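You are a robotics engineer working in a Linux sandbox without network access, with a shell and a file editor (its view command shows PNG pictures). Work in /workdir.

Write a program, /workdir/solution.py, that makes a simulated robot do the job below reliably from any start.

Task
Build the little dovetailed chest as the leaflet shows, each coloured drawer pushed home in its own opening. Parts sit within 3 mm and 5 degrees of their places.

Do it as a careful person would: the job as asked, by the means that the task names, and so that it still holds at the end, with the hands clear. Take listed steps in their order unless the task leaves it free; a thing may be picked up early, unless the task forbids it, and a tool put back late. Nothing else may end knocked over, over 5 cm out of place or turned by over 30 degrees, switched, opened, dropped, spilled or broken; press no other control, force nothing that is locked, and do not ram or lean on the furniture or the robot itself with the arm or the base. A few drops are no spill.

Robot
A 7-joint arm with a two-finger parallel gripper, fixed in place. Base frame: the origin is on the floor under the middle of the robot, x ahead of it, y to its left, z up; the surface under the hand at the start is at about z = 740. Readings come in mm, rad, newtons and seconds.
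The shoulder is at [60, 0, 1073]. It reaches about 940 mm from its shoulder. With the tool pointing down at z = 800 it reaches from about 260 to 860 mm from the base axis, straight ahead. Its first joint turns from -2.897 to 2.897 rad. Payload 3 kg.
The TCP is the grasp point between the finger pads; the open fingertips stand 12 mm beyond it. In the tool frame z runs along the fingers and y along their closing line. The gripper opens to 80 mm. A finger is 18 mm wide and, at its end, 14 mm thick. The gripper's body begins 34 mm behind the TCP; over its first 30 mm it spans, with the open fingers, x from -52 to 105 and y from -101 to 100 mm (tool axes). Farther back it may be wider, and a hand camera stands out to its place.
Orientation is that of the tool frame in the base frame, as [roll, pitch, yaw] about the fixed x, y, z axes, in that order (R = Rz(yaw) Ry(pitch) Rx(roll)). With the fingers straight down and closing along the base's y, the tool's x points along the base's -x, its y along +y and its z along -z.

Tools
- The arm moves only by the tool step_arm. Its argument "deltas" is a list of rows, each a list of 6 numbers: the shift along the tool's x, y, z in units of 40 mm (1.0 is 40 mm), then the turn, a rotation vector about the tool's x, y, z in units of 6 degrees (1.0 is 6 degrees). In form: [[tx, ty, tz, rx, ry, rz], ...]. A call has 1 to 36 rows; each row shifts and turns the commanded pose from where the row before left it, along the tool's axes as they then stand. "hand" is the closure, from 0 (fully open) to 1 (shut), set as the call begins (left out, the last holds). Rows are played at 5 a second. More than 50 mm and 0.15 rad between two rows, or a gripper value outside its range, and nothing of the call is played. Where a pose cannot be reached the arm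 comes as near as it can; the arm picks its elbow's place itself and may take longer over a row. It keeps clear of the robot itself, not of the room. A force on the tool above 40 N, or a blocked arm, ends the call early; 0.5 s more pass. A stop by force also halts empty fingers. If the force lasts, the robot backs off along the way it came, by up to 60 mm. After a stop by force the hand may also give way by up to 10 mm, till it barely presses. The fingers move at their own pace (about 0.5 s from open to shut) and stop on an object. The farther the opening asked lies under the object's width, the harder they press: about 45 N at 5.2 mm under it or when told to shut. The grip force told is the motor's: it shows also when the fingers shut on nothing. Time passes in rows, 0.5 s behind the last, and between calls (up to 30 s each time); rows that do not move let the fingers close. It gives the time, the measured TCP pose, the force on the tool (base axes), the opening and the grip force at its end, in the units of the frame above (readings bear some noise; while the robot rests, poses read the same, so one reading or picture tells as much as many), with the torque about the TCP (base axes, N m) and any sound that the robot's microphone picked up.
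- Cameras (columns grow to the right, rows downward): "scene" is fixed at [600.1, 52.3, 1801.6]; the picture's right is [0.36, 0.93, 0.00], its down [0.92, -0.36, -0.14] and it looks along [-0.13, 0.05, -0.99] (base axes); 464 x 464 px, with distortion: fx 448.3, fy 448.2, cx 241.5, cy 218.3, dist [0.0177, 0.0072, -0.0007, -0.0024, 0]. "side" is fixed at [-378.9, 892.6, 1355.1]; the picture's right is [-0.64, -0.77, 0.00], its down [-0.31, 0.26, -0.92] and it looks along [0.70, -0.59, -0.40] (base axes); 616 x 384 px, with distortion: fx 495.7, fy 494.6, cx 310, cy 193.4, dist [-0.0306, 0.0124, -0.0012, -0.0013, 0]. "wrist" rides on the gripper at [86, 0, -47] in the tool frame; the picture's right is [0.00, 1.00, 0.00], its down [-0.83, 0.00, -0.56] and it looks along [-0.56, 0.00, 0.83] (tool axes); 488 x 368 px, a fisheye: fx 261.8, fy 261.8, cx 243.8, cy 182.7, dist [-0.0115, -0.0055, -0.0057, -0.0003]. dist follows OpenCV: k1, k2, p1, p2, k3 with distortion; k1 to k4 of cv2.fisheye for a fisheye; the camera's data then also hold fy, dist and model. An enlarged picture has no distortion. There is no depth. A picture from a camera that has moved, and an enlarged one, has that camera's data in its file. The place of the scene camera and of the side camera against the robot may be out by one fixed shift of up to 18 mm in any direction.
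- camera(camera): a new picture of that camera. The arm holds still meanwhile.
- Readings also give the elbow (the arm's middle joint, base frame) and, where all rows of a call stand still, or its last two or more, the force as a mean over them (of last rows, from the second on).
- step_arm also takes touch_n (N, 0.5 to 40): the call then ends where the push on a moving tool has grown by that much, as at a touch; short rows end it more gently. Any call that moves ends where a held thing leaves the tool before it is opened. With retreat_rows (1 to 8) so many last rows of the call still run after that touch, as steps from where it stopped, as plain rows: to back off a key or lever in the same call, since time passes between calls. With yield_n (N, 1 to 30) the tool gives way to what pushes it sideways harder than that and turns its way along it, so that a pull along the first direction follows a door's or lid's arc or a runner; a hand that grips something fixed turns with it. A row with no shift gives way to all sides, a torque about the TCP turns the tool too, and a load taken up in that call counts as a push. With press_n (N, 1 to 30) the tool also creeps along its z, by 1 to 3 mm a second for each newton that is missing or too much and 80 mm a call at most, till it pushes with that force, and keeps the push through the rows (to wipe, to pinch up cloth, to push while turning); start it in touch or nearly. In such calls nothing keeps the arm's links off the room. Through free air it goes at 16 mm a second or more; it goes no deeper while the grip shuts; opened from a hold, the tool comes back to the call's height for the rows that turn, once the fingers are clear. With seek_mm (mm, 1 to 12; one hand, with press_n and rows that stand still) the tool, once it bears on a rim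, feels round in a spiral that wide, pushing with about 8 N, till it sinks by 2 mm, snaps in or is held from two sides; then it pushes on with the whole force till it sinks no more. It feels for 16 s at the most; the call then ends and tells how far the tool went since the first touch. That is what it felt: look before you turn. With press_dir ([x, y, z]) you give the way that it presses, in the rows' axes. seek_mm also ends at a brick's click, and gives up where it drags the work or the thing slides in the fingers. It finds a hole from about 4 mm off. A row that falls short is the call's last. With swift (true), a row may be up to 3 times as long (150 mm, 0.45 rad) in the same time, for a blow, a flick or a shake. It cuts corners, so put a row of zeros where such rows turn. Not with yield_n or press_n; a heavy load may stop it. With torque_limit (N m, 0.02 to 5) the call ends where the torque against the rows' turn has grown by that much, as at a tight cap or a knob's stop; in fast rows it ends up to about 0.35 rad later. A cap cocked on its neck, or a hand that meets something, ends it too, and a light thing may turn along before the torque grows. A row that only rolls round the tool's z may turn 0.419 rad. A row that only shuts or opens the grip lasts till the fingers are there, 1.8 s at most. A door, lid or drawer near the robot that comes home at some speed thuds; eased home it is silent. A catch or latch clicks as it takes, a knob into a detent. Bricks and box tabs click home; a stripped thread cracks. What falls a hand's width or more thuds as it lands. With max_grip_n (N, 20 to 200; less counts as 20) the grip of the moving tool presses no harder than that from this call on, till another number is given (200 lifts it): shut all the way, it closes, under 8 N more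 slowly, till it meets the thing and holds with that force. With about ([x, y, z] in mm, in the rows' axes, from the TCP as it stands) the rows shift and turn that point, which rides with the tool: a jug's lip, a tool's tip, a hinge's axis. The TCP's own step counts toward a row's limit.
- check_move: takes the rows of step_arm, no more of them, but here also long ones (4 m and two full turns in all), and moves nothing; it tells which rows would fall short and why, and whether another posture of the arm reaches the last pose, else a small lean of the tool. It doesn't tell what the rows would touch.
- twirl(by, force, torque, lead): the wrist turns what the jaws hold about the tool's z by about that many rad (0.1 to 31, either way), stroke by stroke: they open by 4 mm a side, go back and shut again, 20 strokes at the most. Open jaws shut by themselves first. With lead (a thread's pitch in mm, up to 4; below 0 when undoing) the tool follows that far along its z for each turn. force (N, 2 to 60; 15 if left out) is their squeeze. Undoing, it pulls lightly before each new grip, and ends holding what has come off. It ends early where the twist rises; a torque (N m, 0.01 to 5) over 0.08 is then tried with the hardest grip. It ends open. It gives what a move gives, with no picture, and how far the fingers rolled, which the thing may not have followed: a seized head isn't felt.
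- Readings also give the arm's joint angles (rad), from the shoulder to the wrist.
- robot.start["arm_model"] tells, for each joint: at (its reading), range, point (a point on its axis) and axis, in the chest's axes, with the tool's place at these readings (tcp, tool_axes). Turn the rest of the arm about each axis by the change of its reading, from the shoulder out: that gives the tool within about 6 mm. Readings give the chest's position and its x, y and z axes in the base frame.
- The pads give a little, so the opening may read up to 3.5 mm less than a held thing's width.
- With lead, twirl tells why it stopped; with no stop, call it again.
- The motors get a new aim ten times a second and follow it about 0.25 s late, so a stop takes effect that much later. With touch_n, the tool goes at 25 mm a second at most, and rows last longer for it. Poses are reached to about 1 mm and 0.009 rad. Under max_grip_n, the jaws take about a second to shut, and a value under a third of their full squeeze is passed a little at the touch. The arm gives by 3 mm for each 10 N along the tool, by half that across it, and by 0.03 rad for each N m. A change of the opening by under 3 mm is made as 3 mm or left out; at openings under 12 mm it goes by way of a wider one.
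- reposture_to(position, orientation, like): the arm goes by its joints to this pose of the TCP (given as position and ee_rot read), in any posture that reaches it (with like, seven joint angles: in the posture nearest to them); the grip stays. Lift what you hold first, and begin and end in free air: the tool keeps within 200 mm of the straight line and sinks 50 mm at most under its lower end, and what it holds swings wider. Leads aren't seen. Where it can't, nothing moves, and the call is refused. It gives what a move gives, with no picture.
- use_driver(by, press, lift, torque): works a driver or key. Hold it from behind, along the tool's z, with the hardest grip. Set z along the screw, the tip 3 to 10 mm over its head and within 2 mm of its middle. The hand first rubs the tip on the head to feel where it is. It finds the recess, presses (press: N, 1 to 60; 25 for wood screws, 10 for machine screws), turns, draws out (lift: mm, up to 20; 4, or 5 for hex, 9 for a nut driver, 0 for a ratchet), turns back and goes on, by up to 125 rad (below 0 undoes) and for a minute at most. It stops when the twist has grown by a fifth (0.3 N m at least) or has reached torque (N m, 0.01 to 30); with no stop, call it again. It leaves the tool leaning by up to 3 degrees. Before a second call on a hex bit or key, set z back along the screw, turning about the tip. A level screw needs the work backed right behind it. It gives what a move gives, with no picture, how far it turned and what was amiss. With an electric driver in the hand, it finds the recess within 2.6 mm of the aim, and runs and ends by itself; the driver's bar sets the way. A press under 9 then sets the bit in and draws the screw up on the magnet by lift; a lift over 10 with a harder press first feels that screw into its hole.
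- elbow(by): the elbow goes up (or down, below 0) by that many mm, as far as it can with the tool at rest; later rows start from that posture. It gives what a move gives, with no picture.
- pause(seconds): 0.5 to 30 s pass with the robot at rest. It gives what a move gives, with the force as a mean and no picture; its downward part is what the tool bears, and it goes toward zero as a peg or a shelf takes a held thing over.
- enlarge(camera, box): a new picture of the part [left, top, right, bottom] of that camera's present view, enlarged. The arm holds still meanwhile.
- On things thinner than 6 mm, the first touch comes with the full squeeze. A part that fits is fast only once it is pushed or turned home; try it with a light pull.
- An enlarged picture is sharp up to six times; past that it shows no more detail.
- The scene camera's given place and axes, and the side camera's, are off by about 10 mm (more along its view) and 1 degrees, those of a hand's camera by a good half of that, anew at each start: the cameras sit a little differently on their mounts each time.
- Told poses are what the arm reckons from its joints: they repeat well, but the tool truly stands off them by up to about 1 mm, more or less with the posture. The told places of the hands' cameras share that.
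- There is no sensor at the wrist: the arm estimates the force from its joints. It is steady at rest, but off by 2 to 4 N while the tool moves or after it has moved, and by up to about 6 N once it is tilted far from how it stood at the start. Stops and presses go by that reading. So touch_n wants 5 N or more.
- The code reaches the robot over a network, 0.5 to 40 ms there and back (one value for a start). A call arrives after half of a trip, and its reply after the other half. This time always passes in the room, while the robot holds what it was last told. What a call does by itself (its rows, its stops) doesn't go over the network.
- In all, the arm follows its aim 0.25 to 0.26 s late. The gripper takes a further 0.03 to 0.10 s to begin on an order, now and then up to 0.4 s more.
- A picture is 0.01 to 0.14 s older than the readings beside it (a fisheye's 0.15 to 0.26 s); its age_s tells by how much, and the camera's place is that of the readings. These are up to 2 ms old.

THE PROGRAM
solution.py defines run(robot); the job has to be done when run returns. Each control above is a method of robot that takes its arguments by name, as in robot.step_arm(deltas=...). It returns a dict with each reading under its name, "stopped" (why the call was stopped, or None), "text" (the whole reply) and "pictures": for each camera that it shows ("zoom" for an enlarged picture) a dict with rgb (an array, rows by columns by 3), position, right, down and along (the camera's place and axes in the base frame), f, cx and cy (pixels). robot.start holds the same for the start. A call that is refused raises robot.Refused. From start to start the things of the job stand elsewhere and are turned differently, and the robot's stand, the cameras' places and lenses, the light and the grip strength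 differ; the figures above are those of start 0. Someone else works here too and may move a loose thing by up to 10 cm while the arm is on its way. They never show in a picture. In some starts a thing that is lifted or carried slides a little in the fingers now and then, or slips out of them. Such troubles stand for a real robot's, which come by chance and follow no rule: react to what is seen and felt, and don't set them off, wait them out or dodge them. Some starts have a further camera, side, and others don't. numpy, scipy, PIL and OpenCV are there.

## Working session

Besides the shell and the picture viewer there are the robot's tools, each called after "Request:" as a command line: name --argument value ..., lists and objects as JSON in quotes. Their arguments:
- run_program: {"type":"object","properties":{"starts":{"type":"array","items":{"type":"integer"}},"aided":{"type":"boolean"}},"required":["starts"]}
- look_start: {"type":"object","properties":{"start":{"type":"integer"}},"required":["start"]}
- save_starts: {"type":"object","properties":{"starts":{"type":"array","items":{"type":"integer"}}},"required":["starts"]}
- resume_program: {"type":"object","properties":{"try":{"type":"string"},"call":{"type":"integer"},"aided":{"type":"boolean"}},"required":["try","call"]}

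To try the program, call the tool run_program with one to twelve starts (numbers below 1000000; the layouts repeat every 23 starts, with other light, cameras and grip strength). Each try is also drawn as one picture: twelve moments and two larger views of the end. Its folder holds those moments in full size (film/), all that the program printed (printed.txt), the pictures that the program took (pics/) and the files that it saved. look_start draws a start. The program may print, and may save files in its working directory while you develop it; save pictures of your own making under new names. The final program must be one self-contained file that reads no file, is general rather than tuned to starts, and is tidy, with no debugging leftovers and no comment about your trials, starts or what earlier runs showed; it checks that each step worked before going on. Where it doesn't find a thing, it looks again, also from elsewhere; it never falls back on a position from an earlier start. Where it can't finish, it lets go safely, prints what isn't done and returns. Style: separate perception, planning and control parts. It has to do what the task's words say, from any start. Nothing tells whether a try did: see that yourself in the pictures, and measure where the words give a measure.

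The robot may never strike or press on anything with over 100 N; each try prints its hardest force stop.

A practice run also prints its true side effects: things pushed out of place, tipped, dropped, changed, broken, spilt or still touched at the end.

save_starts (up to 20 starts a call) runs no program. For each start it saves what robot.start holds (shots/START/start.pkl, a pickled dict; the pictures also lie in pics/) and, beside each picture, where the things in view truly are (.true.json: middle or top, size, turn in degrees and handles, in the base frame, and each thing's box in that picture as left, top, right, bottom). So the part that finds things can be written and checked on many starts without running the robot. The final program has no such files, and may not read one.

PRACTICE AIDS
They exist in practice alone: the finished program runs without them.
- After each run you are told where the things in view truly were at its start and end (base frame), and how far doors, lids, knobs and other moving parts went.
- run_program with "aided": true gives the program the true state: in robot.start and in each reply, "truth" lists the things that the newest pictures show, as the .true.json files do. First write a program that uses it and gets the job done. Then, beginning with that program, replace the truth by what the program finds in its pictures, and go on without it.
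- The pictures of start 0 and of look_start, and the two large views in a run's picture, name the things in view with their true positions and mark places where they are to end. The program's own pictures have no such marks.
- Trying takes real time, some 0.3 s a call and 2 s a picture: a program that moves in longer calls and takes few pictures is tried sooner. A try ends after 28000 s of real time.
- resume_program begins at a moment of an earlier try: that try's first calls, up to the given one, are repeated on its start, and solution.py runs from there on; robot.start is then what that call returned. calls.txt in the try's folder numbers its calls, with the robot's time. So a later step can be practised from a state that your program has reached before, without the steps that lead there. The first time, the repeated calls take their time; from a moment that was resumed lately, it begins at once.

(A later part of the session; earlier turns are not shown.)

```bash
cd /workdir; cat src/a_*.py src/b_*.py
```

```text
"""Build the dovetailed chest and push its four drawers home.

The file runs from the bottom up: geometry and part models, perception, planning, control,
and last the job itself. Lengths are in mm; poses are 4 x 4 matrices.
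"""
import itertools
from dataclasses import dataclass
from functools import lru_cache

import cv2
import numpy as np
from scipy.spatial import ConvexHull
from scipy.spatial.transform import Rotation


# ======================================================================================
# Geometry
# ======================================================================================

UP = np.array([0.0, 0.0, 1.0])


def frame(position=(0, 0, 0), rotvec=(0, 0, 0)):
    pose = np.eye(4)
    pose[:3, :3] = cv2.Rodrigues(np.array(rotvec, float))[0]
    pose[:3, 3] = position
    return pose


def shift(x=0.0, y=0.0, z=0.0):
    pose = np.eye(4)
    pose[:3, 3] = x, y, z
    return pose


def rx(degrees):
    return frame(rotvec=(np.radians(degrees), 0, 0))


def ry(degrees):
    return frame(rotvec=(0, np.radians(degrees), 0))


def rz(degrees):
    return frame(rotvec=(0, 0, np.radians(degrees)))


def inv(pose):
    result = np.eye(4)
    result[:3, :3] = pose[:3, :3].T
    result[:3, 3] = -pose[:3, :3].T @ pose[:3, 3]
    return result


def moved(pose, points):
    return np.asarray(points, float) @ pose[:3, :3].T + pose[:3, 3]


def about(point, motion):
    """The same motion, turning about `point` in place of the origin."""
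    return frame(point) @ motion @ frame(-np.asarray(point, float))


def twist(pose):
    """Shift and rotation vector of a pose as six numbers."""
    return np.r_[pose[:3, 3], Rotation.from_matrix(pose[:3, :3]).as_rotvec()]


def untwist(six):
    return frame(six[:3], six[3:])


def blend(first, second, part):
    return first @ untwist(part * twist(inv(first) @ second))


def gap_between(first, second):
    """Distance (mm) and angle (degrees) between two poses."""
    six = twist(inv(first) @ second)
    return np.linalg.norm(six[:3]), np.degrees(np.linalg.norm(six[3:]))


def unit(vectors):
    return vectors / np.maximum(np.linalg.norm(vectors, axis=-1, keepdims=True), 1e-9)


def heading(vector):
    return np.degrees(np.arctan2(vector[1], vector[0]))


def wrapped(degrees):
    return (degrees + 180.0) % 360.0 - 180.0


def tilt_of(pose):
    return np.degrees(np.arccos(np.clip(abs(pose[2, 2]), 0, 1)))


def levelled(pose):
    """The pose turned, about its origin, till its most upright axis stands plumb."""
    axis = pose[:3, np.argmax(abs(pose[2, :3]))]
    axis = axis * np.sign(axis[2])
    turn = np.cross(axis, UP)
    return about(pose[:3, 3], frame(rotvec=unit(turn) * np.arcsin(np.linalg.norm(turn)))) @ pose


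def spaced(indices, most):
    """At most `most` of the indices, evenly spread."""
    return indices[np.linspace(0, len(indices) - 1, min(most, len(indices))).astype(int)]


# ======================================================================================
# Models of the parts and of the hand
# ======================================================================================

AIR, LIGHT, DARK, PAINT, ROUND, GREY, PAPER = range(7)


class Solid:
    """A convex prism: an outline in x, y between two heights."""

    def __init__(self, outline, low, high, material=LIGHT, pose=np.eye(4)):
        n = len(outline)
        self.recipe = outline, low, high, material, pose
        self.corners = moved(pose, [(x, y, z) for z in (low, high) for x, y in outline])
        ring = [(i, (i + 1) % n) for i in range(n)]
        self.edges = ring + [(i + n, j + n) for i, j in ring] + [(i, i + n) for i in range(n)]
        self.planes = np.unique(ConvexHull(self.corners).equations.round(5) + 0.0, axis=0)
        self.material = material

    def placed(self, pose):
        return Solid(*self.recipe[:4], pose @ self.recipe[4])

    def wire(self, step=3.0):
        """Points along all its edges."""
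        ends = [(self.corners[i], self.corners[j]) for i, j in self.edges]
        return np.vstack([np.linspace(a, b, 2 + int(np.linalg.norm(b - a) / step)) for a, b in ends])


def block(x0, x1, y0, y1, z0, z1, material=LIGHT):
    return Solid([(x0, y0), (x1, y0), (x1, y1), (x0, y1)], z0, z1, material)


def disc(radius, corners=8):
    angles = (np.arange(corners) + 0.5) * 2 * np.pi / corners
    return radius * np.c_[np.cos(angles), np.sin(angles)]


class Volume:
    """A union of convex solids."""

    def __init__(self, solids):
        self.solids = solids
        most = max(len(s.planes) for s in solids)
        self.planes = np.array([np.resize(s.planes, (most, 4)) for s in solids], np.float32)
        self.corners = np.vstack([s.corners for s in solids])
        self.low, self.high = self.corners.min(0), self.corners.max(0)
        self.radius = np.linalg.norm(self.corners, axis=1).max()
        self.wire = np.unique(np.vstack([s.wire() for s in solids]).round(2), axis=0)

    def _heights(self, points):
        flat = self.planes.reshape(-1, 4)
        heights = flat[:, :3] @ np.asarray(points, np.float32).T + flat[:, 3:]
        return heights.reshape(*self.planes.shape[:2], -1)

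    def distance(self, points):
        """Distance of points from the volume: never too large, and below 0 inside it."""
        return self._heights(points).max(1).min(0)

    def material_at(self, points):
        inside = self._heights(points).max(1) <= 0
        return (inside * np.array([s.material for s in self.solids])[:, None]).max(0)

    def hides(self, points, eye, shrink=0.2):
        """Which points lie behind the volume, seen from `eye`."""
        start = self._heights(points) + shrink
        slope = self._heights([eye]) + shrink - start
        crossing = -start / np.where(abs(slope) < 1e-6, 1e-6, slope)
        entering = slope <= -1e-6
        enter = np.where(entering, crossing, 0).max(1)
        leave = np.where(entering, 1, crossing).min(1)
        return (np.maximum(enter, 0) < np.minimum(leave, 1)).any(0)


class Shape(Volume):
    """A thing's volume, with points along its edges and over its faces.

    `symmetries` are turns that leave it the same, `lookalikes` turns that nearly do.
    """

    def __init__(self, solids, fillets, symmetries=(), lookalikes=(), step=1.5):
        super().__init__(solids)
        self.symmetries = [np.eye(4), *symmetries]
        self.lookalikes = [np.eye(4), *lookalikes]
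        self._sample_edges(step, fillets)
        self._sample_faces(3 * step)

    def _sample_edges(self, step, fillets):
        ends = [solid.corners[[i, j]] for solid in self.solids if solid.material != ROUND
                for i, j in solid.edges]
        samples, lines = [], {}
        for start, end in ends:
            along, count = unit(end - start), int((np.linalg.norm(end - start) - 1.0) / step)
            along *= np.sign(along @ [0.31, 0.53, 0.79])
            line = lines.setdefault(tuple(np.r_[along, np.cross(start, along)].round(2) + 0.0), len(lines))
            samples += [(*(start + end) / 2 + (k - (count - 1) / 2) * step * along, *along, line)
                        for k in range(count)]
        points, directions, numbers = np.split(np.array(samples), [3, 6], axis=1)
        # A ring round each point tells a true edge from a seam between two solids.
        across = unit(np.cross(directions, [0.31, 0.53, 0.79]))
        angles = np.arange(72)[:, None] * np.pi / 36 + 0.013
        ring = (across[:, None] * np.cos(angles)
                + np.cross(directions, across)[:, None] * np.sin(angles))
        stuff = self.material_at((points[:, None] + 0.15 * ring).reshape(-1, 3)).reshape(-1, 72)
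        air = (stuff == AIR).sum(1)
        mixed = sum((stuff == m).any(1).astype(int) for m in (LIGHT, DARK, PAINT)) > 1
        keep = (air > 3) & ((abs(air - 36) > 5) | mixed)
        kept = np.flatnonzero(keep)
        kept = kept[np.sort(np.unique(points[kept].round(1), axis=0, return_index=True)[1])]
        convex = air[kept] > 41
        self.edge_points, self.edge_directions = points[kept], directions[kept]
        self.edge_line = numbers[kept, 0].astype(int)
        self.edge_outward = unit((ring * (stuff == AIR)[..., None]).sum(1))[kept]
        self.edge_fillet = np.array([fillets.get(m, 0.0) for m in stuff[kept].max(1)]) * convex
        self.edge_weight = np.where(convex, 1.0, np.where(mixed[kept], 0.6, 0.25))

    def apparent_edges(self, chosen, eye):
        """Where these rounded edges show from `eye`, and how unsure (mm) that is."""
        points, outward = self.edge_points[chosen], self.edge_outward[chosen]
        across = unit(np.cross(points - eye, self.edge_directions[chosen]))
        cosine = (across * outward).sum(1, keepdims=True)
        outline, fillet = abs(cosine) > 0.7, self.edge_fillet[chosen, None]
        marks = points + fillet * (np.where(outline, across * np.sign(cosine), outward) - 1.414 * outward)
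        return marks, (0.07 + fillet * np.where(outline, 0.15, 0.5))[:, 0]

    def _sample_faces(self, step):
        axes = [np.arange(-int(h / step), int(h / step) + 1) * step + c
                for c, h in zip((self.low + self.high) / 2, (self.high - self.low) / 2)]
        grid = np.stack(np.meshgrid(*axes), -1).reshape(-1, 3)
        found = []
        for solid in self.solids:
            for plane in solid.planes:
                height = grid @ plane[:3] + plane[3]
                points = (grid - np.outer(height, plane[:3]))[(height >= -step) & (height < 0)]
                margins = np.sort(points @ solid.planes[:, :3].T + solid.planes[:, 3], axis=1)
                points = points[margins[:, -2] < -0.9]
                if len(points):
                    points = points[self.distance(points + 0.3 * plane[:3]) > 0.1]
                    found += [(*p, *plane[:3], solid.material) for p in points]
        found = np.array(found)
        self.face_points, self.face_normals = found[:, :3], found[:, 3:6]
        self.face_material = found[:, 6].astype(int)


def _tails(low, high):
    """The dovetails at both ends of the base and of the top."""
    solids = []
    for s in (-1, 1):
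        root, end = s * 59.6, s * 72.0
        solids.append(Solid([(root, -12.6), (end, -15), (end, 15), (root, 12.6)], low, high))
        for t in (-1, 1):
            outline = [(root, t * 31.4), (end, t * 29), (end, t * 46), (root, t * 46)]
            solids.append(Solid(outline, low, high))
    return solids


def _base():
    solids = [block(-80, 80, -54, 54, -13, 1, DARK),
              block(-59.6, -3.4, -46, 46, 1, 13), block(3.4, 59.6, -46, 46, 1, 13),
              block(-3.4, 3.4, -46, -40.5, 1, 13), block(-3.4, 3.4, 30.3, 46, 1, 13),
              block(-3.4, 3.4, -40.5, 30.3, 1, 8), *_tails(1, 13)]
    return Shape(solids, {DARK: 2.0}, lookalikes=[rz(180)])


def _side():
    """Its grooved inner face is at -x, the groove for the back panel at +y."""
    solids = [block(-6, 6, -46, 35.8, -40, -3.4, DARK), block(-6, 6, -46, 35.8, 3.4, 40, DARK),
              block(-1, 6, -46, 35.8, -3.4, 3.4, DARK), block(-1, 6, 35.8, 42.6, -40, 40, DARK),
              block(-6, 6, 42.6, 46, -40, 40, DARK)]
    for y, s in itertools.product((-22, 22), (-1, 1)):
        outline = [(-6, y - 9), (6, y - 6.6), (6, y + 6.6), (-6, y + 9)]
        solids.append(Solid(outline, s * 40, s * 51.7, DARK))
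    return Shape(solids, {DARK: 0.4}, lookalikes=[rx(180), ry(180), rz(180)])


def _back():
    return Shape([block(-64.6, 64.6, -3, 3, -39.8, 39.8)], {LIGHT: 0.6},
                 [rx(180), ry(180), rz(180)])


def _divider():
    solids = [block(-3, 3, -40.9, 40.9, -16, 20.6), block(-3, 3, -35, 35, -20.6, -16)]
    return Shape(solids, {LIGHT: 0.6}, [rz(180)], [rx(180)])


def _shelf():
    solids = [block(-64.6, 64.6, -40.9, 40.9, -21.3, -15.3), block(-3, 3, -40.9, 40.9, -15.3, 21.3)]
    return Shape(solids, {LIGHT: 0.6}, [rz(180)])


def _top():
    solids = [block(-59.6, 59.6, -46, 46, -17.5, -5.5), *_tails(-17.5, -5.5),
              block(-28, 28, -7, 7, -5.5, 17.5, DARK)]
    return Shape(solids, {DARK: 3.0}, [rz(180)])


def _drawer():
    """Its painted front and knob are at -y."""
    solids = [block(-28, 28, -34, -26, -18, 18, PAINT),
              block(-28, -24, -26, 48, -18, 18), block(24, 28, -26, 48, -18, 18),
              block(-24, 24, 44, 48, -18, 18), block(-24, 24, -26, 44, -18, -14),
              Solid(disc(4.3), 34, 41, ROUND, rx(90)), Solid(disc(8.0), 41, 48, ROUND, rx(90))]
    return Shape(solids, {LIGHT: 0.7, PAINT: 0.7})


def _board(width, depth):
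    solid = block(-width / 2, width / 2, -depth / 2, depth / 2, -5.5, 5.5, GREY)
    return Shape([solid], {}, [rz(180)], step=4)


def _leaflet():
    """It stands like a tent, with its print towards -y."""
    outline = [(-96.5, -132.5), (96.5, -132.5), (37.5, 132.5)]
    return Shape([Solid(outline, -210, 210, PAPER, rz(90) @ rx(90))], {}, step=6)


@lru_cache(maxsize=None)
def hand_volume(gap):
    """The hand in the tool frame, with its fingers `gap` apart."""
    solids = [block(-21, 21, -102, 102, -115, -34), Solid(disc(50), -230, -103),
              block(-52.5, -21, -20, 20, -100, -44), block(74, 111, -15, 15, -92, -52),
              block(21, 80, -7, 7, -112, -78)]
    return Volume(solids + finger_solids(gap))


def finger_solids(gap, pad=0.0):
    solids = []
    for s in (-1, 1):
        inner = gap / 2
        tip = [(12, inner - pad), (12, inner + 14), (-9, inner + 15), (-9, inner - pad)]
        shank = [(-9, inner + 6), (-9, inner + 15), (-34, inner + 27), (-34, inner + 1)]
        for outline, half in ((tip, 9.3), (shank, 10.7)):
            solids.append(Solid([(z, s * y) for z, y in outline], -half, half, LIGHT, ry(-90)))
    return solids


BASE, SIDE, BACK, DIVIDER = _base(), _side(), _back(), _divider()
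SHELF, TOP, DRAWER = _shelf(), _top(), _drawer()
FIXTURES = {"leaflet": _leaflet(), "carcase board": _board(250, 300), "drawer board": _board(210, 270)}

# Each part's shape and its place in the finished chest, in the frame of the base:
# x to the right and y to the back as seen from the front, z up.
PARTS = {
    "base": (BASE, np.eye(4)),
    "right side": (SIDE, shift(66, 0, 53)),
    "left side": (SIDE, shift(-66, 0, 53) @ ry(180)),
    "back": (BACK, shift(0, 39.2, 52.8)),
    "divider": (DIVIDER, shift(0, -5.1, 29)),
    "shelf": (SHELF, shift(0, -5.1, 71.1)),
    "top": (TOP, shift(0, 0, 110.5)),
    "red": (DRAWER, shift(-31.5, -12, 31)),
    "yellow": (DRAWER, shift(31.5, -12, 31)),
    "blue": (DRAWER, shift(-31.5, -12, 73.8)),
    "green": (DRAWER, shift(31.5, -12, 73.8)),
}
DRAWERS = ("red", "yellow", "blue", "green")
BOARD_THICKNESS = 11.0
TABLE = 740.0


@lru_cache(maxsize=None)
def carcase_shape(names):
    """These parts, each in its place, as one shape."""
    return Shape([solid.placed(PARTS[name][1]) for name in names for solid in PARTS[name][0].solids], {}, step=2.5)
```

```bash
cd /workdir; cat src/c_*.py src/d_*.py
```

```text
# ======================================================================================
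# Perception: pictures, and the fit of models to their edges
# ======================================================================================

class Node:
    """A pose that pictures may correct, held to `prior` within `spread` (mm, degrees)."""

    def __init__(self, local, spread=(1e3,) * 6, parent=None):
        self.parent = parent
        self.expect(local, spread)

    def expect(self, local, spread):
        self.local = self.prior = local
        self.spread = np.r_[spread[:3], np.radians(spread[3:])]

    @property
    def pose(self):
        return self.local if self.parent is None else self.parent.pose @ self.local


class Body(Node):
    """A thing on the bench, a part of the chest (a child of the base) or a held part."""

    def __init__(self, name, shape, pose):
        super().__init__(pose)
        self.name, self.shape, self.held = name, shape, False


@dataclass
class Edges:
    """Edge points of a model, and what a picture shows near each of them."""
    points: np.ndarray     # in the camera's frame
    scale: np.ndarray      # pixels to the mm
    unsure: np.ndarray     # by how many pixels the whole edge may seem out of place
    normals: np.ndarray    # in the picture
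    offsets: np.ndarray    # pixels along the normal to the edge in the picture
    strength: np.ndarray   # its contrast, from 0 to 1
    lit: np.ndarray        # 0 where it is too dark to see anything


class View:
    """An enlarged (so undistorted) picture of the hand's camera."""

    TOOL_SPREAD = (0.25, 0.25, 0.25, 0.05, 0.05, 0.05)

    def __init__(self, picture, tool, gap, mount):
        self.tool, self.mount = Node(tool, self.TOOL_SPREAD), mount
        self.fingers = Volume([*finger_solids(gap, 0.5), block(-22, 22, -103, 103, -115, -33)])
        self.focal, self.centre = picture["f"], np.array([picture["cx"], picture["cy"]])
        self.image = cv2.GaussianBlur(picture["rgb"].astype(np.float32), (0, 0), 0.7)
        self.size = np.array(self.image.shape[1::-1])

    @property
    def camera(self):
        return self.tool.local @ self.mount.local

    def told(self, pose):
        """A tool pose as the arm would report it near the place of this view."""
        return self.tool.prior @ inv(self.tool.local) @ pose

    def pose_of(self, body):
        return self.tool.local @ body.pose if body.held else body.pose

    def pixels(self, points):
        """Pixels of points given in the camera's frame."""
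        return points[..., :2] / np.maximum(points[..., 2:], 1.0) * self.focal + self.centre

    def shows(self, points, others=()):
        """Which points (in the base frame) lie in the picture with nothing before them."""
        eye = self.camera[:3, 3]
        pixels = self.pixels(moved(inv(self.camera), points))
        shown = ((pixels > 3) & (pixels < self.size - 4)).all(1)
        covers = [(self.fingers, self.tool.local, -1.0)]
        covers += [(other.shape, self.pose_of(other), 0.6) for other in others]
        for volume, pose, shrink in covers:
            back = inv(pose)
            shown[shown] = ~volume.hides(moved(back, points[shown]), moved(back, eye), shrink)
        return shown

    def measure(self, shape, pose, chosen, span):
        """Look for these edge points of a shape within `span` pixels of where they should be."""
        relative = inv(self.camera) @ pose
        marks, unsure = shape.apparent_edges(chosen, inv(relative)[:3, 3])
        points = moved(relative, marks)
        pixels, scale = self.pixels(points), self.focal / points[:, 2]
        along = unit(self.pixels(points + 0.1 * shape.edge_directions[chosen] @ relative[:3, :3].T) - pixels)
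        normals = along[:, ::-1] * [-1, 1]
        pitch = np.clip(1.5 * scale, 3, 12)[:, None] * along
        return Edges(points, scale, unsure * scale, normals, *self.nearest_edges(pixels, normals, pitch, span))

    def open_edges(self, shape, pose):
        """The edge points that the shape itself does not hide, nor show end on."""
        eye = moved(inv(pose), self.camera[:3, 3])
        slant = abs((unit(shape.edge_points - eye) * shape.edge_directions).sum(1))
        return np.flatnonzero((slant < 0.96) & ~shape.hides(shape.edge_points, eye, 0.1))

    def nearest_edges(self, pixels, normals, pitch, span):
        """Distance along the normal to the likeliest edge, its strength, and the light there."""
        steps = np.arange(-span - 1, span + 1.01, 0.5)
        across = pixels[:, None] + normals[:, None] * steps[:, None]
        profile = 0
        for part in (-0.4, -0.2, 0, 0.2, 0.4):
            at = (across + part * pitch[:, None]).astype(np.float32)
            profile += cv2.remap(self.image, at, None, cv2.INTER_CUBIC,
                                 borderMode=cv2.BORDER_REPLICATE) / 5
        slope = np.linalg.norm(profile[:, 2:] - profile[:, :-2], axis=2)
        contrast = slope / (profile[:, 1:-1].mean(2) + 60)
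        before, middle, after = slope[:, :-2], slope[:, 1:-1], slope[:, 2:]
        steps, contrast = steps[2:-2], contrast[:, 1:-1]
        merit = np.minimum(contrast, 0.1) * np.exp(-(steps / span) ** 2)
        merit *= (middle >= before) & (middle > after)
        best = np.arange(len(pixels)), merit.argmax(1)
        bend = np.minimum(before[best] - 2 * middle[best] + after[best], -1e-6)
        offsets = steps[best[1]] + np.clip(0.25 * (before[best] - after[best]) / bend, -0.5, 0.5)
        strength = np.clip((contrast[best] - 0.012) / 0.05, 0, 1) * (merit[best] > 0)
        return offsets, strength, np.clip(profile.max((1, 2)) / 30 - 0.7, 0, 1)


def fit_edges(views, bodies, others=(), spans=(6, 4, 3, 2, 2), also=()):
    """Move the bodies (and the nodes `also`) till their edges lie on those in the views.

    `spans` are the distances in pixels (more for near things) within which edges are looked
    for, round by round.
    """
    grips = [body.parent for body in bodies if body.held]
    nodes = [*bodies, *grips, *also, *{id(view.tool): view.tool for view in views}.values()]
    column = {id(node): 6 * k for k, node in enumerate(nodes)}
    shown = {}
    for turn, span in enumerate(spans):
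        stiffness = np.concatenate([node.spread for node in nodes]) ** -2.0
        normal = np.diag(stiffness)
        pull = -stiffness * np.concatenate([twist(inv(n.prior) @ n.local) for n in nodes])
        for view, body in itertools.product(views, bodies):
            pose, key = view.pose_of(body), (id(view), id(body))
            if turn % 3 == 0:
                chosen = view.open_edges(body.shape, pose)
                rest = [other for other in (*bodies, *others) if other is not body]
                shown[key] = chosen[view.shows(moved(pose, body.shape.edge_points[chosen]), rest)]
            if len(shown[key]) < 5:
                continue
            scale = view.focal / np.linalg.norm((pose - view.camera)[:3, 3])
            within = round(2 + (span - 2) * np.clip(scale / 3, 1, 2.5))
            edges = view.measure(body.shape, pose, shown[key], within)
            points, offsets = edges.points, edges.offsets
            noise = np.hypot(0.25 * within, 0.05 * edges.scale)
            weight = edges.strength * edges.lit * body.shape.edge_weight[shown[key]] / (3 * noise ** 2)
            weight /= (1 + (offsets / (1.5 * np.hypot(noise, edges.unsure))) ** 2) ** 2
            slope = np.c_[edges.normals, -(edges.normals * points[:, :2]).sum(1) / points[:, 2]]
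            slope *= edges.scale[:, None]
            chain = [(body, pose, 1), (view.mount, view.camera, -1)]
            if not body.held:
                chain.append((view.tool, view.tool.local, -1))
            if body.parent is not None:
                chain.append((body.parent, pose @ inv(body.local), 1))
            jacobian = np.zeros((len(points), len(pull)))
            for node, node_pose, sign in chain:
                if id(node) in column:
                    into = inv(node_pose) @ view.camera
                    push, at = slope @ into[:3, :3].T, column[id(node)]
                    jacobian[:, at:at + 6] = sign * np.c_[push, np.cross(moved(into, points), push)]
            # All points of a straight edge share one error, which limits what a long edge tells.
            lines = body.shape.edge_line[shown[key]]
            member = (np.unique(lines)[:, None] == lines) * edges.unsure
            rows = np.c_[jacobian, offsets]
            shared = (member * weight) @ rows / np.sqrt(1 + member ** 2 @ weight)[:, None]
            sums = rows.T @ (rows * weight[:, None]) - shared.T @ shared
            normal += sums[:-1, :-1]
            pull += sums[:-1, -1]
        damping = np.tile([0.02] * 3 + [50.0] * 3, len(nodes))
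        for node, step in zip(nodes, np.linalg.solve(normal + np.diag(damping), pull).reshape(-1, 6)):
            node.local = node.local @ untwist(step)


# ======================================================================================
# Perception: searching pictures for a shape
# ======================================================================================

# Warmth, redness (both against the bench's wood) and log brightness: means, then spreads.
COLOURS = {
    "bench": ((0.0, 0.0, 5.05), (0.05, 0.018, 0.35)),
    LIGHT: ((-0.11, 0.04, 5.1), (0.09, 0.035, 0.4)),
    "shade": ((0.0, 0.07, 4.6), (0.08, 0.025, 0.3)),
    DARK: ((0.03, 0.15, 4.4), (0.11, 0.04, 0.45)),
    GREY: ((-0.53, 0.0, 4.9), (0.08, 0.03, 0.35)),
    PAPER: ((-0.40, 0.02, 5.4), (0.12, 0.03, 0.15)),
    "red": ((0.35, 0.63, 4.6), (0.25, 0.18, 0.5)),
    "yellow": ((0.40, -0.30, 4.9), (0.35, 0.10, 0.5)),
    "blue": ((-0.88, 0.04, 4.7), (0.17, 0.06, 0.5)),
    "green": ((-0.37, -0.44, 4.7), (0.15, 0.12, 0.5)),
}


def tones(image):
    red, green, blue = np.moveaxis(np.log(image + 8), -1, 0)
    return np.stack([red - blue, red - green - 0.74 * (green - blue), (red + green + blue) / 3], -1)


def bench_tint(views):
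    """Warmth and redness of the bench, the warmest large area in the views."""
    found = np.vstack([tones(view.image[::4, ::4]).reshape(-1, 3)[:, :2] for view in views])
    yellowness = found[:, 0] - found[:, 1]
    tint = np.median(found[yellowness > np.percentile(yellowness, 70)], 0)
    for _ in range(5):
        tint = np.median(found[np.linalg.norm((found - tint) * [1, 2], axis=1) < 0.08], 0)
    return np.r_[tint, 0].astype(np.float32)


@lru_cache(maxsize=4000)
def outlook(shape, eye, most):
    """What of the shape is seen from `eye`: its edges, the air past their ends, and its faces."""
    eye = np.array(eye)
    slant = abs((unit(shape.edge_points - eye) * shape.edge_directions).sum(1))
    edges = np.flatnonzero((slant < 0.95) & (shape.edge_weight > 0.3)
                           & ~shape.hides(shape.edge_points, eye, 0.1))
    onward = np.vstack([shape.edge_directions[edges], -shape.edge_directions[edges]])
    past = np.tile(shape.edge_points[edges], (2, 1)) + 18 * onward
    free = np.flatnonzero((shape.distance(past) > 8) & ~shape.hides(past, eye))
    edges, free = spaced(edges, most), spaced(free, most // 4)
    facing = (unit(eye - shape.face_points) * shape.face_normals).sum(1) > 0.2
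    facing &= ~shape.hides(shape.face_points, eye, 0.1)
    faces = {m: shape.face_points[spaced(np.flatnonzero(facing & (shape.face_material == m)), most // 4)]
             for m in set(shape.face_material[facing]) - {ROUND}}
    marks = shape.apparent_edges(edges, eye)[0]
    return [(marks, shape.edge_directions[edges]), (past[free], onward[free])], faces


class Clues:
    """Maps of a view's edges and colours, from fine to coarse."""

    def __init__(self, view, tint):
        self.view = view
        across, down = (cv2.Sobel(view.image, -1, *d, scale=1 / 8) for d in ((1, 0), (0, 1)))
        # Doubling the gradient's angle makes both polarities of an edge count alike.
        field = np.dstack([(across ** 2 - down ** 2).sum(2), 2 * (across * down).sum(2)])
        contrast = np.sqrt(np.linalg.norm(field, axis=2)) / (view.image.mean(2) + 60)
        self.field = unit(field) * np.clip((contrast - 0.012) / 0.035, 0, 1)[..., None]
        seen = tones(view.image) - tint
        odds = {name: (1 + (((seen - mean) / spread) ** 2).sum(2) / 10) ** -6.5 / np.prod(spread) ** 0.5
                for name, (mean, spread) in COLOURS.items()}
        total = sum(odds.values()) + 0.1
        self.colours = {name: (chance / total).astype(np.float32) for name, chance in odds.items()}
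        self.colours[LIGHT] += self.colours["shade"]
        self.colours[DARK] += 0.4 * self.colours["shade"]
        self.cover(())

    def cover(self, bodies):
        """Leave out what the fingers and these bodies fill."""
        view = self.view
        self.open = np.ones(view.image.shape[:2], np.float32)
        volumes = [(view.fingers, view.tool.local)] + [(b.shape, view.pose_of(b)) for b in bodies]
        for volume, pose in volumes:
            for solid in volume.solids:
                points = moved(inv(view.camera) @ pose, solid.wire(20))
                pixels = view.pixels(points[points[:, 2] > 10]).astype(np.int32)
                if len(pixels):
                    cv2.fillConvexPoly(self.open, cv2.convexHull(pixels), 0)
        self.open = cv2.erode(self.open, np.ones((3, 3), np.uint8))
        self.levels = {}

    def level(self, key, level):
        if (key, level) not in self.levels:
            if level:
                maps = cv2.pyrDown(self.level(key, level - 1))
                if key == "edges":
                    maps[..., :2] /= np.maximum(np.linalg.norm(maps[..., :2], axis=2), 0.6)[..., None]
            else:
                maps = self.field if key == "edges" else self.colours[key]
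                maps = np.dstack([maps, np.ones_like(self.open)]) * self.open[..., None]
            self.levels[key, level] = maps.astype(np.float32)
        return self.levels[key, level]

    def sample(self, key, level, u, v):
        return cv2.remap(self.level(key, level), u / 2 ** level, v / 2 ** level, cv2.INTER_LINEAR)

    def tally(self, body, poses, tolerance, most):
        """For each pose: matched and seen shares of the edges, of the air past them, of each material."""
        view = self.view
        relative = (inv(view.camera) @ poses)[:, :3].astype(np.float32)
        lens = np.array([[view.focal, 0, view.centre[0]], [0, view.focal, view.centre[1]], [0, 0, 1]])
        matrices = lens.astype(np.float32) @ relative
        materials = sorted(set(body.shape.face_material) - {ROUND})
        sums = np.zeros((len(poses), 2 + len(materials), 2))
        depth = np.maximum(relative[:, 2, 3], 1)
        outside = abs(view.pixels(relative[:, :, 3]) - view.size / 2) - view.size / 2
        near = np.flatnonzero(outside.max(1) < 0.7 * body.shape.radius * view.focal / depth)
        if not len(near):
            return sums
        distance = np.median(np.maximum(depth[near], 60))
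        level = int(np.clip(np.round(np.log2(tolerance * view.focal / distance / 1.4)), 0, 5))
        cell = 0.25 * 1.3 ** np.round(np.log(distance) / np.log(1.3))
        eyes = -np.einsum("nij,ni->nj", relative[near, :, :3], relative[near, :, 3])
        cells = np.round(eyes / cell).astype(int)
        codes = cells @ [1, 1000, 1000000]
        for code in np.unique(codes):
            group = near[codes == code]
            eye = tuple(cells[np.argmax(codes == code)] * cell)
            lines, faces = outlook(body.shape, eye, most)
            for row, (points, directions) in enumerate(lines):
                if len(points):
                    u, v = self._project(matrices[group], points)
                    du, dv = np.subtract(self._project(matrices[group], points + directions), (u, v))
                    found = self.sample("edges", level, u, v)
                    match = found[..., 0] * (dv * dv - du * du) - 2 * found[..., 1] * du * dv
                    match /= du * du + dv * dv + 1e-6
                    sums[group, row] = np.c_[match.mean(1), found[..., 2].mean(1)]
            for material, points in faces.items():
                key = body.name if material == PAINT else material
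                found = self.sample(key, level, *self._project(matrices[group], points))
                sums[group, 2 + materials.index(material)] = found.mean(1)
        return sums

    @staticmethod
    def _project(matrices, points):
        homogeneous = np.c_[points, np.ones(len(points))].astype(np.float32).T
        u, v, w = (matrices[:, row] @ homogeneous for row in range(3))
        w = np.maximum(w, 1)
        return u / w, v / w


def likeness(body, poses, clues, tolerance, most=160):
    """How well the body would match the pictures at each pose, from 0 to about 1."""
    sums = 0
    for clue in clues:
        placed = clue.view.tool.local @ poses if body.held else poses
        sums = sums + np.concatenate([clue.tally(body, placed[k:k + 100000], tolerance, most)
                                      for k in range(0, len(poses), 100000)])
    shares = np.maximum(sums[..., 0], 0) / (sums[..., 1] + 0.15)
    edges = np.maximum(shares[:, 0] - 0.6 * shares[:, 1], 0)
    return edges * (shares[:, 2:] + 0.1).prod(1) ** (0.7 / (shares.shape[1] - 2))


def jittered(poses, spread, count, random):
    """`count` poses round each given one (itself the first), spread in the parent's axes."""
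    noise = random.normal(size=(len(poses), count, 6)) * np.r_[spread[:3], np.radians(spread[3:])]
    noise[:, 0] = 0
    turns = Rotation.from_rotvec(noise[..., 3:].reshape(-1, 3)).as_matrix()
    result = np.repeat(poses, count, axis=0)
    result[:, :3, :3] = turns @ result[:, :3, :3]
    result[:, :3, 3] += noise[..., :3].reshape(-1, 3)
    return result


def distinct(poses, scores, shape, count, apart):
    """The best poses, no two of them nearer than `apart` at every corner."""
    order = np.argsort(-scores)[:40 * count]
    probes = np.c_[np.diag(shape.high), np.ones(3)].T
    marks = (poses[order] @ probes)[:, :3]
    alive, chosen = np.ones(len(order), bool), []
    while alive.any() and len(chosen) < count:
        best = np.argmax(alive)
        chosen.append(order[best])
        for symmetry in shape.symmetries:
            twin = (poses[order[best]] @ symmetry @ probes)[:3]
            alive &= np.linalg.norm(marks - twin, axis=1).max(1) > apart
    return poses[chosen], scores[chosen]


def climb(body, seeds, clues, tolerance, freedom, rounds=5):
    """Improve the seeds by ever smaller random steps; gives the best few and their likeness."""
    random = np.random.default_rng(0)
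    reach = np.r_[1, 1, 1, [np.degrees(1 / body.shape.radius)] * 3] * freedom
    for _ in range(rounds):
        count = int(np.clip(2400 // len(seeds), 40, 400))
        poses = jittered(seeds, 0.6 * tolerance * reach, count, random).reshape(-1, count, 4, 4)
        scores = likeness(body, poses.reshape(-1, 4, 4), clues, tolerance).reshape(-1, count)
        poses = poses[np.arange(len(poses)), scores.argmax(1)]
        seeds, scores = distinct(poses, scores.max(1), body.shape, max(4, len(seeds) // 2), tolerance)
        tolerance *= 0.72
    return seeds, scores


def sweep(body, clues, centre, reach, stances):
    """Search the bench within `reach` of `centre` for the body in one of these stances."""
    shape = body.shape
    step = max(6.0, shape.radius / 14)
    axis = np.arange(-reach, reach + 1, step)
    spots = np.stack(np.meshgrid(axis, axis), -1).reshape(-1, 2)
    spots = spots[np.linalg.norm(spots, axis=1) <= reach] + centre[:2]
    key = body.name if body.name in DRAWERS else min(set(shape.face_material), key=lambda m: m != DARK)
    poses = []
    for stance in stances:
        height = TABLE + BOARD_THICKNESS * (body.name in PARTS) * 0.7 - moved(stance, shape.corners)[:, 2].min()
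        places = np.c_[spots, np.full(len(spots), height)]
        places = places[colour_near(clues, key, places, 0.8 * shape.radius)]
        halved = any(np.allclose(rz(180) @ stance, stance @ s, atol=1e-6) for s in shape.symmetries)
        for yaw in np.arange(0, 180 if halved else 360, np.degrees(1.5 * step / shape.radius)):
            turned = np.repeat([rz(yaw) @ stance], len(places), axis=0).astype(np.float32)
            turned[:, :3, 3] = places
            poses.append(turned)
    poses = np.concatenate(poses)
    if not len(poses):
        return poses, np.zeros(0)
    seeds, _ = distinct(poses, likeness(body, poses, clues, step, 56), shape, 60, 2 * step)
    tilt = 1.5 if shape in (DRAWER, SHELF) else 0.4 * (body.name in PARTS)
    return climb(body, seeds.astype(float), clues, step, np.array([1, 1, 0.5 * (tilt > 0), tilt, tilt, 1]))


def colour_near(clues, key, places, radius):
    """Which places have a patch of this colour within `radius`, in some view."""
    near = np.zeros(len(places), bool)
    for clue in clues:
        points = moved(inv(clue.view.camera), places)
        width = int(np.clip(radius * clue.view.focal / np.median(points[:, 2]) / 2, 1, 100))
        patches = cv2.dilate(clue.level(key, 1)[..., 0], np.ones((2 * width + 1,) * 2, np.uint8))
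        u, v = np.round(clue.view.pixels(points) / 2).astype(int).T
        inside = (u >= 0) & (v >= 0) & (u < patches.shape[1]) & (v < patches.shape[0])
        near[inside] |= patches[v[inside], u[inside]] > 0.45
    return near
```

```bash
cd /workdir; cat src/e_*.py src/g_*.py
```

```text
# ======================================================================================
# Perception: the hand's camera, and what is known of the bench
# ======================================================================================

ON_BENCH = (30, 30, 1.0, 0.3, 0.3, 20)
LOOSE = (10, 10, 6, 12, 12, 12)
AT_REST = (0.6, 0.6, 0.3, 0.08, 0.08, 0.25)
PUSHED = (3, 3, 0.3, 0.08, 0.08, 2)
SEATED = (0.35, 0.25, 0.2, 0.1, 0.1, 0.25)
GRIPPED = (0.7, 0.25, 0.7, 0.3, 0.7, 0.3)
SLID = (4, 0.25, 4, 0.3, 5, 0.3)
RIGID = (0.02,) * 6
# How freely a search varies each of a pose's shifts and turns.
ON_A_PLANE = np.array([1, 1, 0.3, 0.1, 0.1, 1])
IN_THE_FINGERS = np.array([1, 0.1, 1, 0.1, 1, 0.1])
ANY_WAY = np.array([1, 1, 0.5, 1, 1, 1])
# Shares of a thing's edges that a view has to bear out.
SEEN, WELL_SEEN = 0.5, 0.78


class World:
    """The latest known pose of everything on the bench."""

    def __init__(self):
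        self.bodies, self.racks = {}, []

    def __getitem__(self, name):
        return self.bodies[name]

    @property
    def chest(self):
        """The base and all that sits in it."""
        base = self["base"]
        return [base] + [body for body in self.bodies.values() if body.parent is base]

    @property
    def load(self):
        """The part in the fingers, if any."""
        return next((body for body in self.bodies.values() if body.held), None)

    def others(self, *bodies):
        """All that stands on the bench besides these bodies."""
        return [b for b in (*self.bodies.values(), *self.racks) if b not in bodies and not b.held]

    def set_loose(self, body, pose):
        body.parent, body.held = None, False
        body.expect(pose, LOOSE if body.name in PARTS and body.name != "base" else ON_BENCH)

    def set_held(self, body, in_tool):
        body.parent, body.held = Node(np.eye(4), GRIPPED), True
        body.expect(in_tool, RIGID)

    def set_seated(self, body):
        body.parent, body.held = self["base"], False
        body.expect(PARTS[body.name][1], SEATED)

    def add_rack(self, body):
        """Note the low rails that hold a thin part upright on its board."""
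        width = np.where(body.shape.high[:2] < 7, body.shape.high[:2] + 6, body.shape.high[:2])
        rails = Volume([block(-width[0], width[0], -width[1], width[1], 0, BOARD_THICKNESS)])
        pose = levelled(body.pose)
        pose = shift(*pose[:2, 3], TABLE + BOARD_THICKNESS) @ rz(heading(pose[:, 0]))
        self.racks.append(Body("rack", rails, pose))


class Eye:
    """Takes enlarged pictures with the hand's camera."""

    def __init__(self, robot, arm):
        self.robot, self.arm, self.tint = robot, arm, None
        lens = robot.start["pictures"]["wrist"]
        self.focal, self.centre = lens["f"], np.array([lens["cx"], lens["cy"]])
        self.size = np.array(lens["rgb"].shape[1::-1])
        camera = frame(lens["position"])
        axes = np.array([lens["right"], lens["down"], lens["along"]]).T
        camera[:3, :3] = Rotation.from_matrix(axes).as_matrix()
        self.mount = Node(inv(arm.pose) @ camera, (5, 5, 5, 0.7, 0.7, 0.7))

    def look(self, points, margin=8.0):
        """A view that holds these points, with `margin` mm round them."""
        seen = moved(inv(self.arm.pose @ self.mount.local), points)
        depth = np.maximum(seen[:, 2:], 30)
        low = np.clip((seen[:, :2] - margin) / depth, -1.1, 1.0).min(0)
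        high = np.clip((seen[:, :2] + margin) / depth, -1.0, 1.1).max(0)
        return self.window((low + high) / 2, max((high - low).max() / 2, 0.16))

    def window(self, middle, half):
        """A view of a square of directions, given as tangents from the camera's axis."""
        corners = middle + half * np.array([[-1, -1], [1, -1], [-1, 1], [1, 1]])
        radii = np.linalg.norm(corners, axis=1, keepdims=True) + 1e-9
        u, v = (self.centre + self.focal * corners * np.arctan(radii) / radii).T
        box = np.array([[max(u[0], u[2]), max(v[0], v[1])], [min(u[1], u[3]), min(v[2], v[3])]])
        box = np.clip(box, [[0, 0], [60, 60]], [self.size - 60, self.size])
        self.arm.steady()
        reply = self.robot.enlarge(camera="wrist", box=[int(round(x)) for x in box.ravel()])
        return View(reply["pictures"]["zoom"], self.arm.pose, round(self.arm.gap), self.mount)

    def clues(self, views, covered=()):
        clues = [Clues(view, self.tint) for view in views]
        for clue in clues:
            clue.cover(covered)
        return clues


def edge_matches(body, views, others=()):
    """The amount of the body's visible edges that the views bear out, and the whole amount."""
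    matched = total = 0.0
    for view in views:
        pose, shape = view.pose_of(body), body.shape
        chosen = view.open_edges(shape, pose)
        rest = [other for other in others if other is not body]
        chosen = chosen[view.shows(moved(pose, shape.edge_points[chosen]), rest)]
        if len(chosen):
            edges = view.measure(shape, pose, chosen, 3)
            close = np.exp(-(edges.offsets / np.hypot(1.0, 0.25 * edges.scale)) ** 2)
            weight = edges.lit * shape.edge_weight[chosen] / (1 + (2 * edges.unsure / edges.scale) ** 2)
            matched += (weight * np.sqrt(edges.strength) * close).sum()
            total += weight.sum()
    return matched, total


def support(body, views, others=()):
    """The share of the body's visible edges that the views bear out."""
    matched, total = edge_matches(body, views, others)
    return matched / (total + 10)


def best_fit(body, poses, views, others, world, spans=(6, 4, 3, 2, 2)):
    """Fit a loose body from each of the poses and keep the best; gives its lead over the next."""
    results = []
    for pose in poses:
        world.set_loose(body, pose)
        for view in views:
            view.tool.local = view.tool.prior
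        fit_edges(views, [body], others, spans)
        matched, total = edge_matches(body, views, others)
        results.append((matched - 0.35 * total, body.local, [view.tool.local for view in views]))
    results.sort(key=lambda result: -result[0])
    world.set_loose(body, results[0][1])
    for view, tool in zip(views, results[0][2]):
        view.tool.local = tool
    return results[0][0] - results[min(1, len(results) - 1)][0]


def tell_apart(body, views, others, world):
    """Choose among the body's lookalike poses; gives the lead of the best."""
    lead = np.inf
    for _ in range(2 if len(body.shape.lookalikes) > 1 else 0):
        poses = [body.pose @ turn for turn in body.shape.lookalikes]
        lead = best_fit(body, poses, views, others, world, (4, 3, 2))
    return lead


def nearer_than(body, view, others):
    """The other parts that may stand between the camera and the body."""
    eye = view.camera[:3, 3]
    limit = np.linalg.norm(view.pose_of(body)[:3, 3] - eye)
    return [other for other in others if other.name in PARTS and other.name != "base"
            and np.linalg.norm(view.pose_of(other)[:3, 3] - eye) < limit]


def climb_near(body, pose, clues, tolerance, freedom):
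    """The poses near this one at which the body best matches the clues."""
    seeds = jittered(pose[None], tolerance * freedom, 12, np.random.default_rng(1))
    return list(climb(body, seeds, clues, tolerance, freedom, 6)[0][:3])


def guesses_near(body, views, eye, others, tolerance):
    """The body's expected pose and those near it at which it best matches the views."""
    clues = [eye.clues([view], nearer_than(body, view, others))[0] for view in views]
    freedom = ON_A_PLANE if body.name == "base" else ANY_WAY
    return [body.pose, *climb_near(body, body.pose, clues, tolerance, freedom)]


def carcase_of(world):
    """The chest without its drawers, as one body."""
    names = tuple(sorted(part.name for part in world.chest if part.name not in DRAWERS))
    return Body("base", carcase_shape(names), world["base"].pose)


def follow_chest(views, eye, world, pushes=()):
    """Correct the poses of the chest and of the held part by new views; gives the support of both.

    Each is taken to have stayed as it was unless another pose fits clearly better. `pushes` are
    poses to which the chest may have been pushed.
    """
    base, load = world["base"], world.load
    chest, held = world.chest, [load] if load else []
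    bodies, others = chest + held, world.others(*chest)
    nodes = [*(view.tool for view in views), *bodies, *(body.parent for body in held)]

    def state():
        return [node.local for node in nodes]

    def attempt(start, node, local, spread):
        for each, value in zip(nodes, start):
            each.local = value
        node.expect(local, spread)
        fit_edges(views, bodies, others)
        amounts = np.array([edge_matches(body, views, bodies + others) for body in bodies])
        matched, total = np.array([amounts[:len(chest)].sum(0), amounts[len(chest):].sum(0)]).T
        return matched / (total + 10) + [0, not held], state()

    if load:
        load.parent.expect(load.parent.local, GRIPPED)
    shares, best = attempt(state(), base, blend(on_bench(BASE, base.pose), base.pose, 0.7), AT_REST)
    for which, node, spread in [(0, base, PUSHED)] + [(1, body.parent, SLID) for body in held]:
        guesses = [*pushes] if node is base else []
        if shares[which] < WELL_SEEN and node is base:
            clues = eye.clues(views, held)
            found = climb_near(carcase_of(world), base.pose, clues, 7, ON_A_PLANE)
            guesses += [base.pose, *(on_bench(BASE, pose) for pose in found)]
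        elif shares[which] < WELL_SEEN:
            found = climb_near(load, load.pose, eye.clues(views), 7, IN_THE_FINGERS)
            guesses += [node.local, *(pose @ inv(load.local) for pose in found)]
        results = [attempt(best, node, guess, spread) for guess in guesses]
        results and log("follow", which, shares[which], [r[0][which] for r in results])  #dev
        results.append((shares + 0.06, best))
        winner = max(results, key=lambda result: result[0][which])
        if winner[1] is not best:
            shares, best = winner
        for each, value in zip(nodes, best):
            each.local = value
        node.expect(node.local, AT_REST if node is base else GRIPPED)
    return shares


def calibrate(eye, world, views, far_views):
    """Find how the camera sits on the hand from views of the base from several sides."""
    base = world["base"]
    guess, found = base.pose, []
    for view in views:
        world.set_loose(base, guess)
        base.expect(guesses_near(base, [view], eye, (), 9)[1], LOOSE)
        fit_edges([view], [base], (), (8, 6, 4, 3, 2, 2))
        log("calib view", support(base, [view]), base.pose[:3, 3])  #dev
        if support(base, [view]) > 0.4:
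            found.append((view, base.pose))
    world.set_loose(base, on_bench(BASE, guess))
    if len(found) < 3:
        return False
    for view, pose in found:
        view.tool.local = base.pose @ inv(pose) @ view.tool.local
    views = [view for view, _ in found]
    fit_edges(views, [base], (), (3,) * 6, [eye.mount])
    lead = tell_apart(base, views, (), world)
    world.set_loose(base, on_bench(BASE, base.pose))
    fit_edges(views + far_views, [base], (), (3, 2, 2, 2), [eye.mount])
    log("calibrated", support(base, views), lead, six(inv(eye.mount.prior) @ eye.mount.local), six(base.pose))  #dev
    return support(base, views) > 0.5


def on_bench(shape, pose):
    """The pose levelled and set down on the bench's top."""
    pose = levelled(pose)
    return shift(0, 0, TABLE - moved(pose, shape.corners)[:, 2].min()) @ pose


# ======================================================================================
# Planning: the arm's reach
# ======================================================================================

def tool_down(yaw=0.0, lean=0.0):
    """Tool orientation with the camera looking along `yaw`, the fingers leaning that way."""
    return rz(yaw) @ ry(-lean) @ ry(180)


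class Kinematics:
    """The arm's joints, from the model that the robot gives at the start."""

    def __init__(self, start):
        model, origin = start["arm_model"], np.array(start["chest position"], float)
        self.home = np.array(model["at"], float)
        self.low, self.high = np.array(model["range"], float).T
        self.points = np.array(model["point"], float) + origin
        self.axes = unit(np.array(model["axis"], float))
        self.home_tool = frame(np.array(model["tcp"], float) + origin)
        self.home_tool[:3, :3] = Rotation.from_matrix(np.array(model["tool_axes"]).T).as_matrix()
        self.shoulder = self.points[0]

    def chain(self, joints):
        """Tool pose, and each joint's place and axis."""
        pose, points, axes = np.eye(4), [], []
        for point, axis, angle in zip(self.points, self.axes, joints - self.home):
            points.append(pose[:3, :3] @ point + pose[:3, 3])
            axes.append(pose[:3, :3] @ axis)
            turn = frame(rotvec=axis * angle)
            turn[:3, 3] = point - turn[:3, :3] @ point
            pose = pose @ turn
        return pose @ self.home_tool, np.array(points), np.array(axes)

    def bearing(self, position):
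        return heading(position[:2] - self.shoulder[:2])

    def follow(self, joints, goal, steps=40):
        """Joints near the given ones that put the tool at `goal`, or None."""
        joints = np.array(joints, float)
        for _ in range(steps):
            tool, points, axes = self.chain(joints)
            turn = cv2.Rodrigues(goal[:3, :3] @ tool[:3, :3].T)[0].ravel()
            error = np.r_[(goal[:3, 3] - tool[:3, 3]) / 300, turn]
            size = np.linalg.norm(error)
            if size < 1.5e-3:
                return joints
            jacobian = np.c_[np.cross(axes, tool[:3, 3] - points) / 300, axes].T
            damped = jacobian @ jacobian.T + 2e-4 * np.eye(6)
            joints = joints + jacobian.T @ np.linalg.solve(damped, error * min(1, 0.3 / size))
        return None

    def posture(self, goal):
        """Joints for `goal` with the elbow up, or None where they come near their limits."""
        bearing = self.bearing(goal[:3, 3])
        seed = np.array([np.radians(bearing), 0.2, 0.0, 2.3, 0.0, 0.64, 0.0])
        along = goal[:3, 2]
        lean = np.cross(along, -UP)
        upright = frame(rotvec=unit(lean) * np.arccos(np.clip(-along[2], -1, 1))) @ goal
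        yaw = wrapped(heading(-upright[:3, 0]) - bearing - 45) + 45
        seed[6] = -np.radians(yaw)
        joints = self.follow(seed, goal)
        return joints if joints is not None and self.margin(joints) > 0 else None

    def margin(self, joints):
        """How far (rad) the joints are from the limits that are kept."""
        spare = np.array([0.15, 0.15, 0.15, 0.45, 0.15, 0.1, 0.12])
        return min((joints - self.low - spare).min(), (self.high - 0.08 - joints).min())
```

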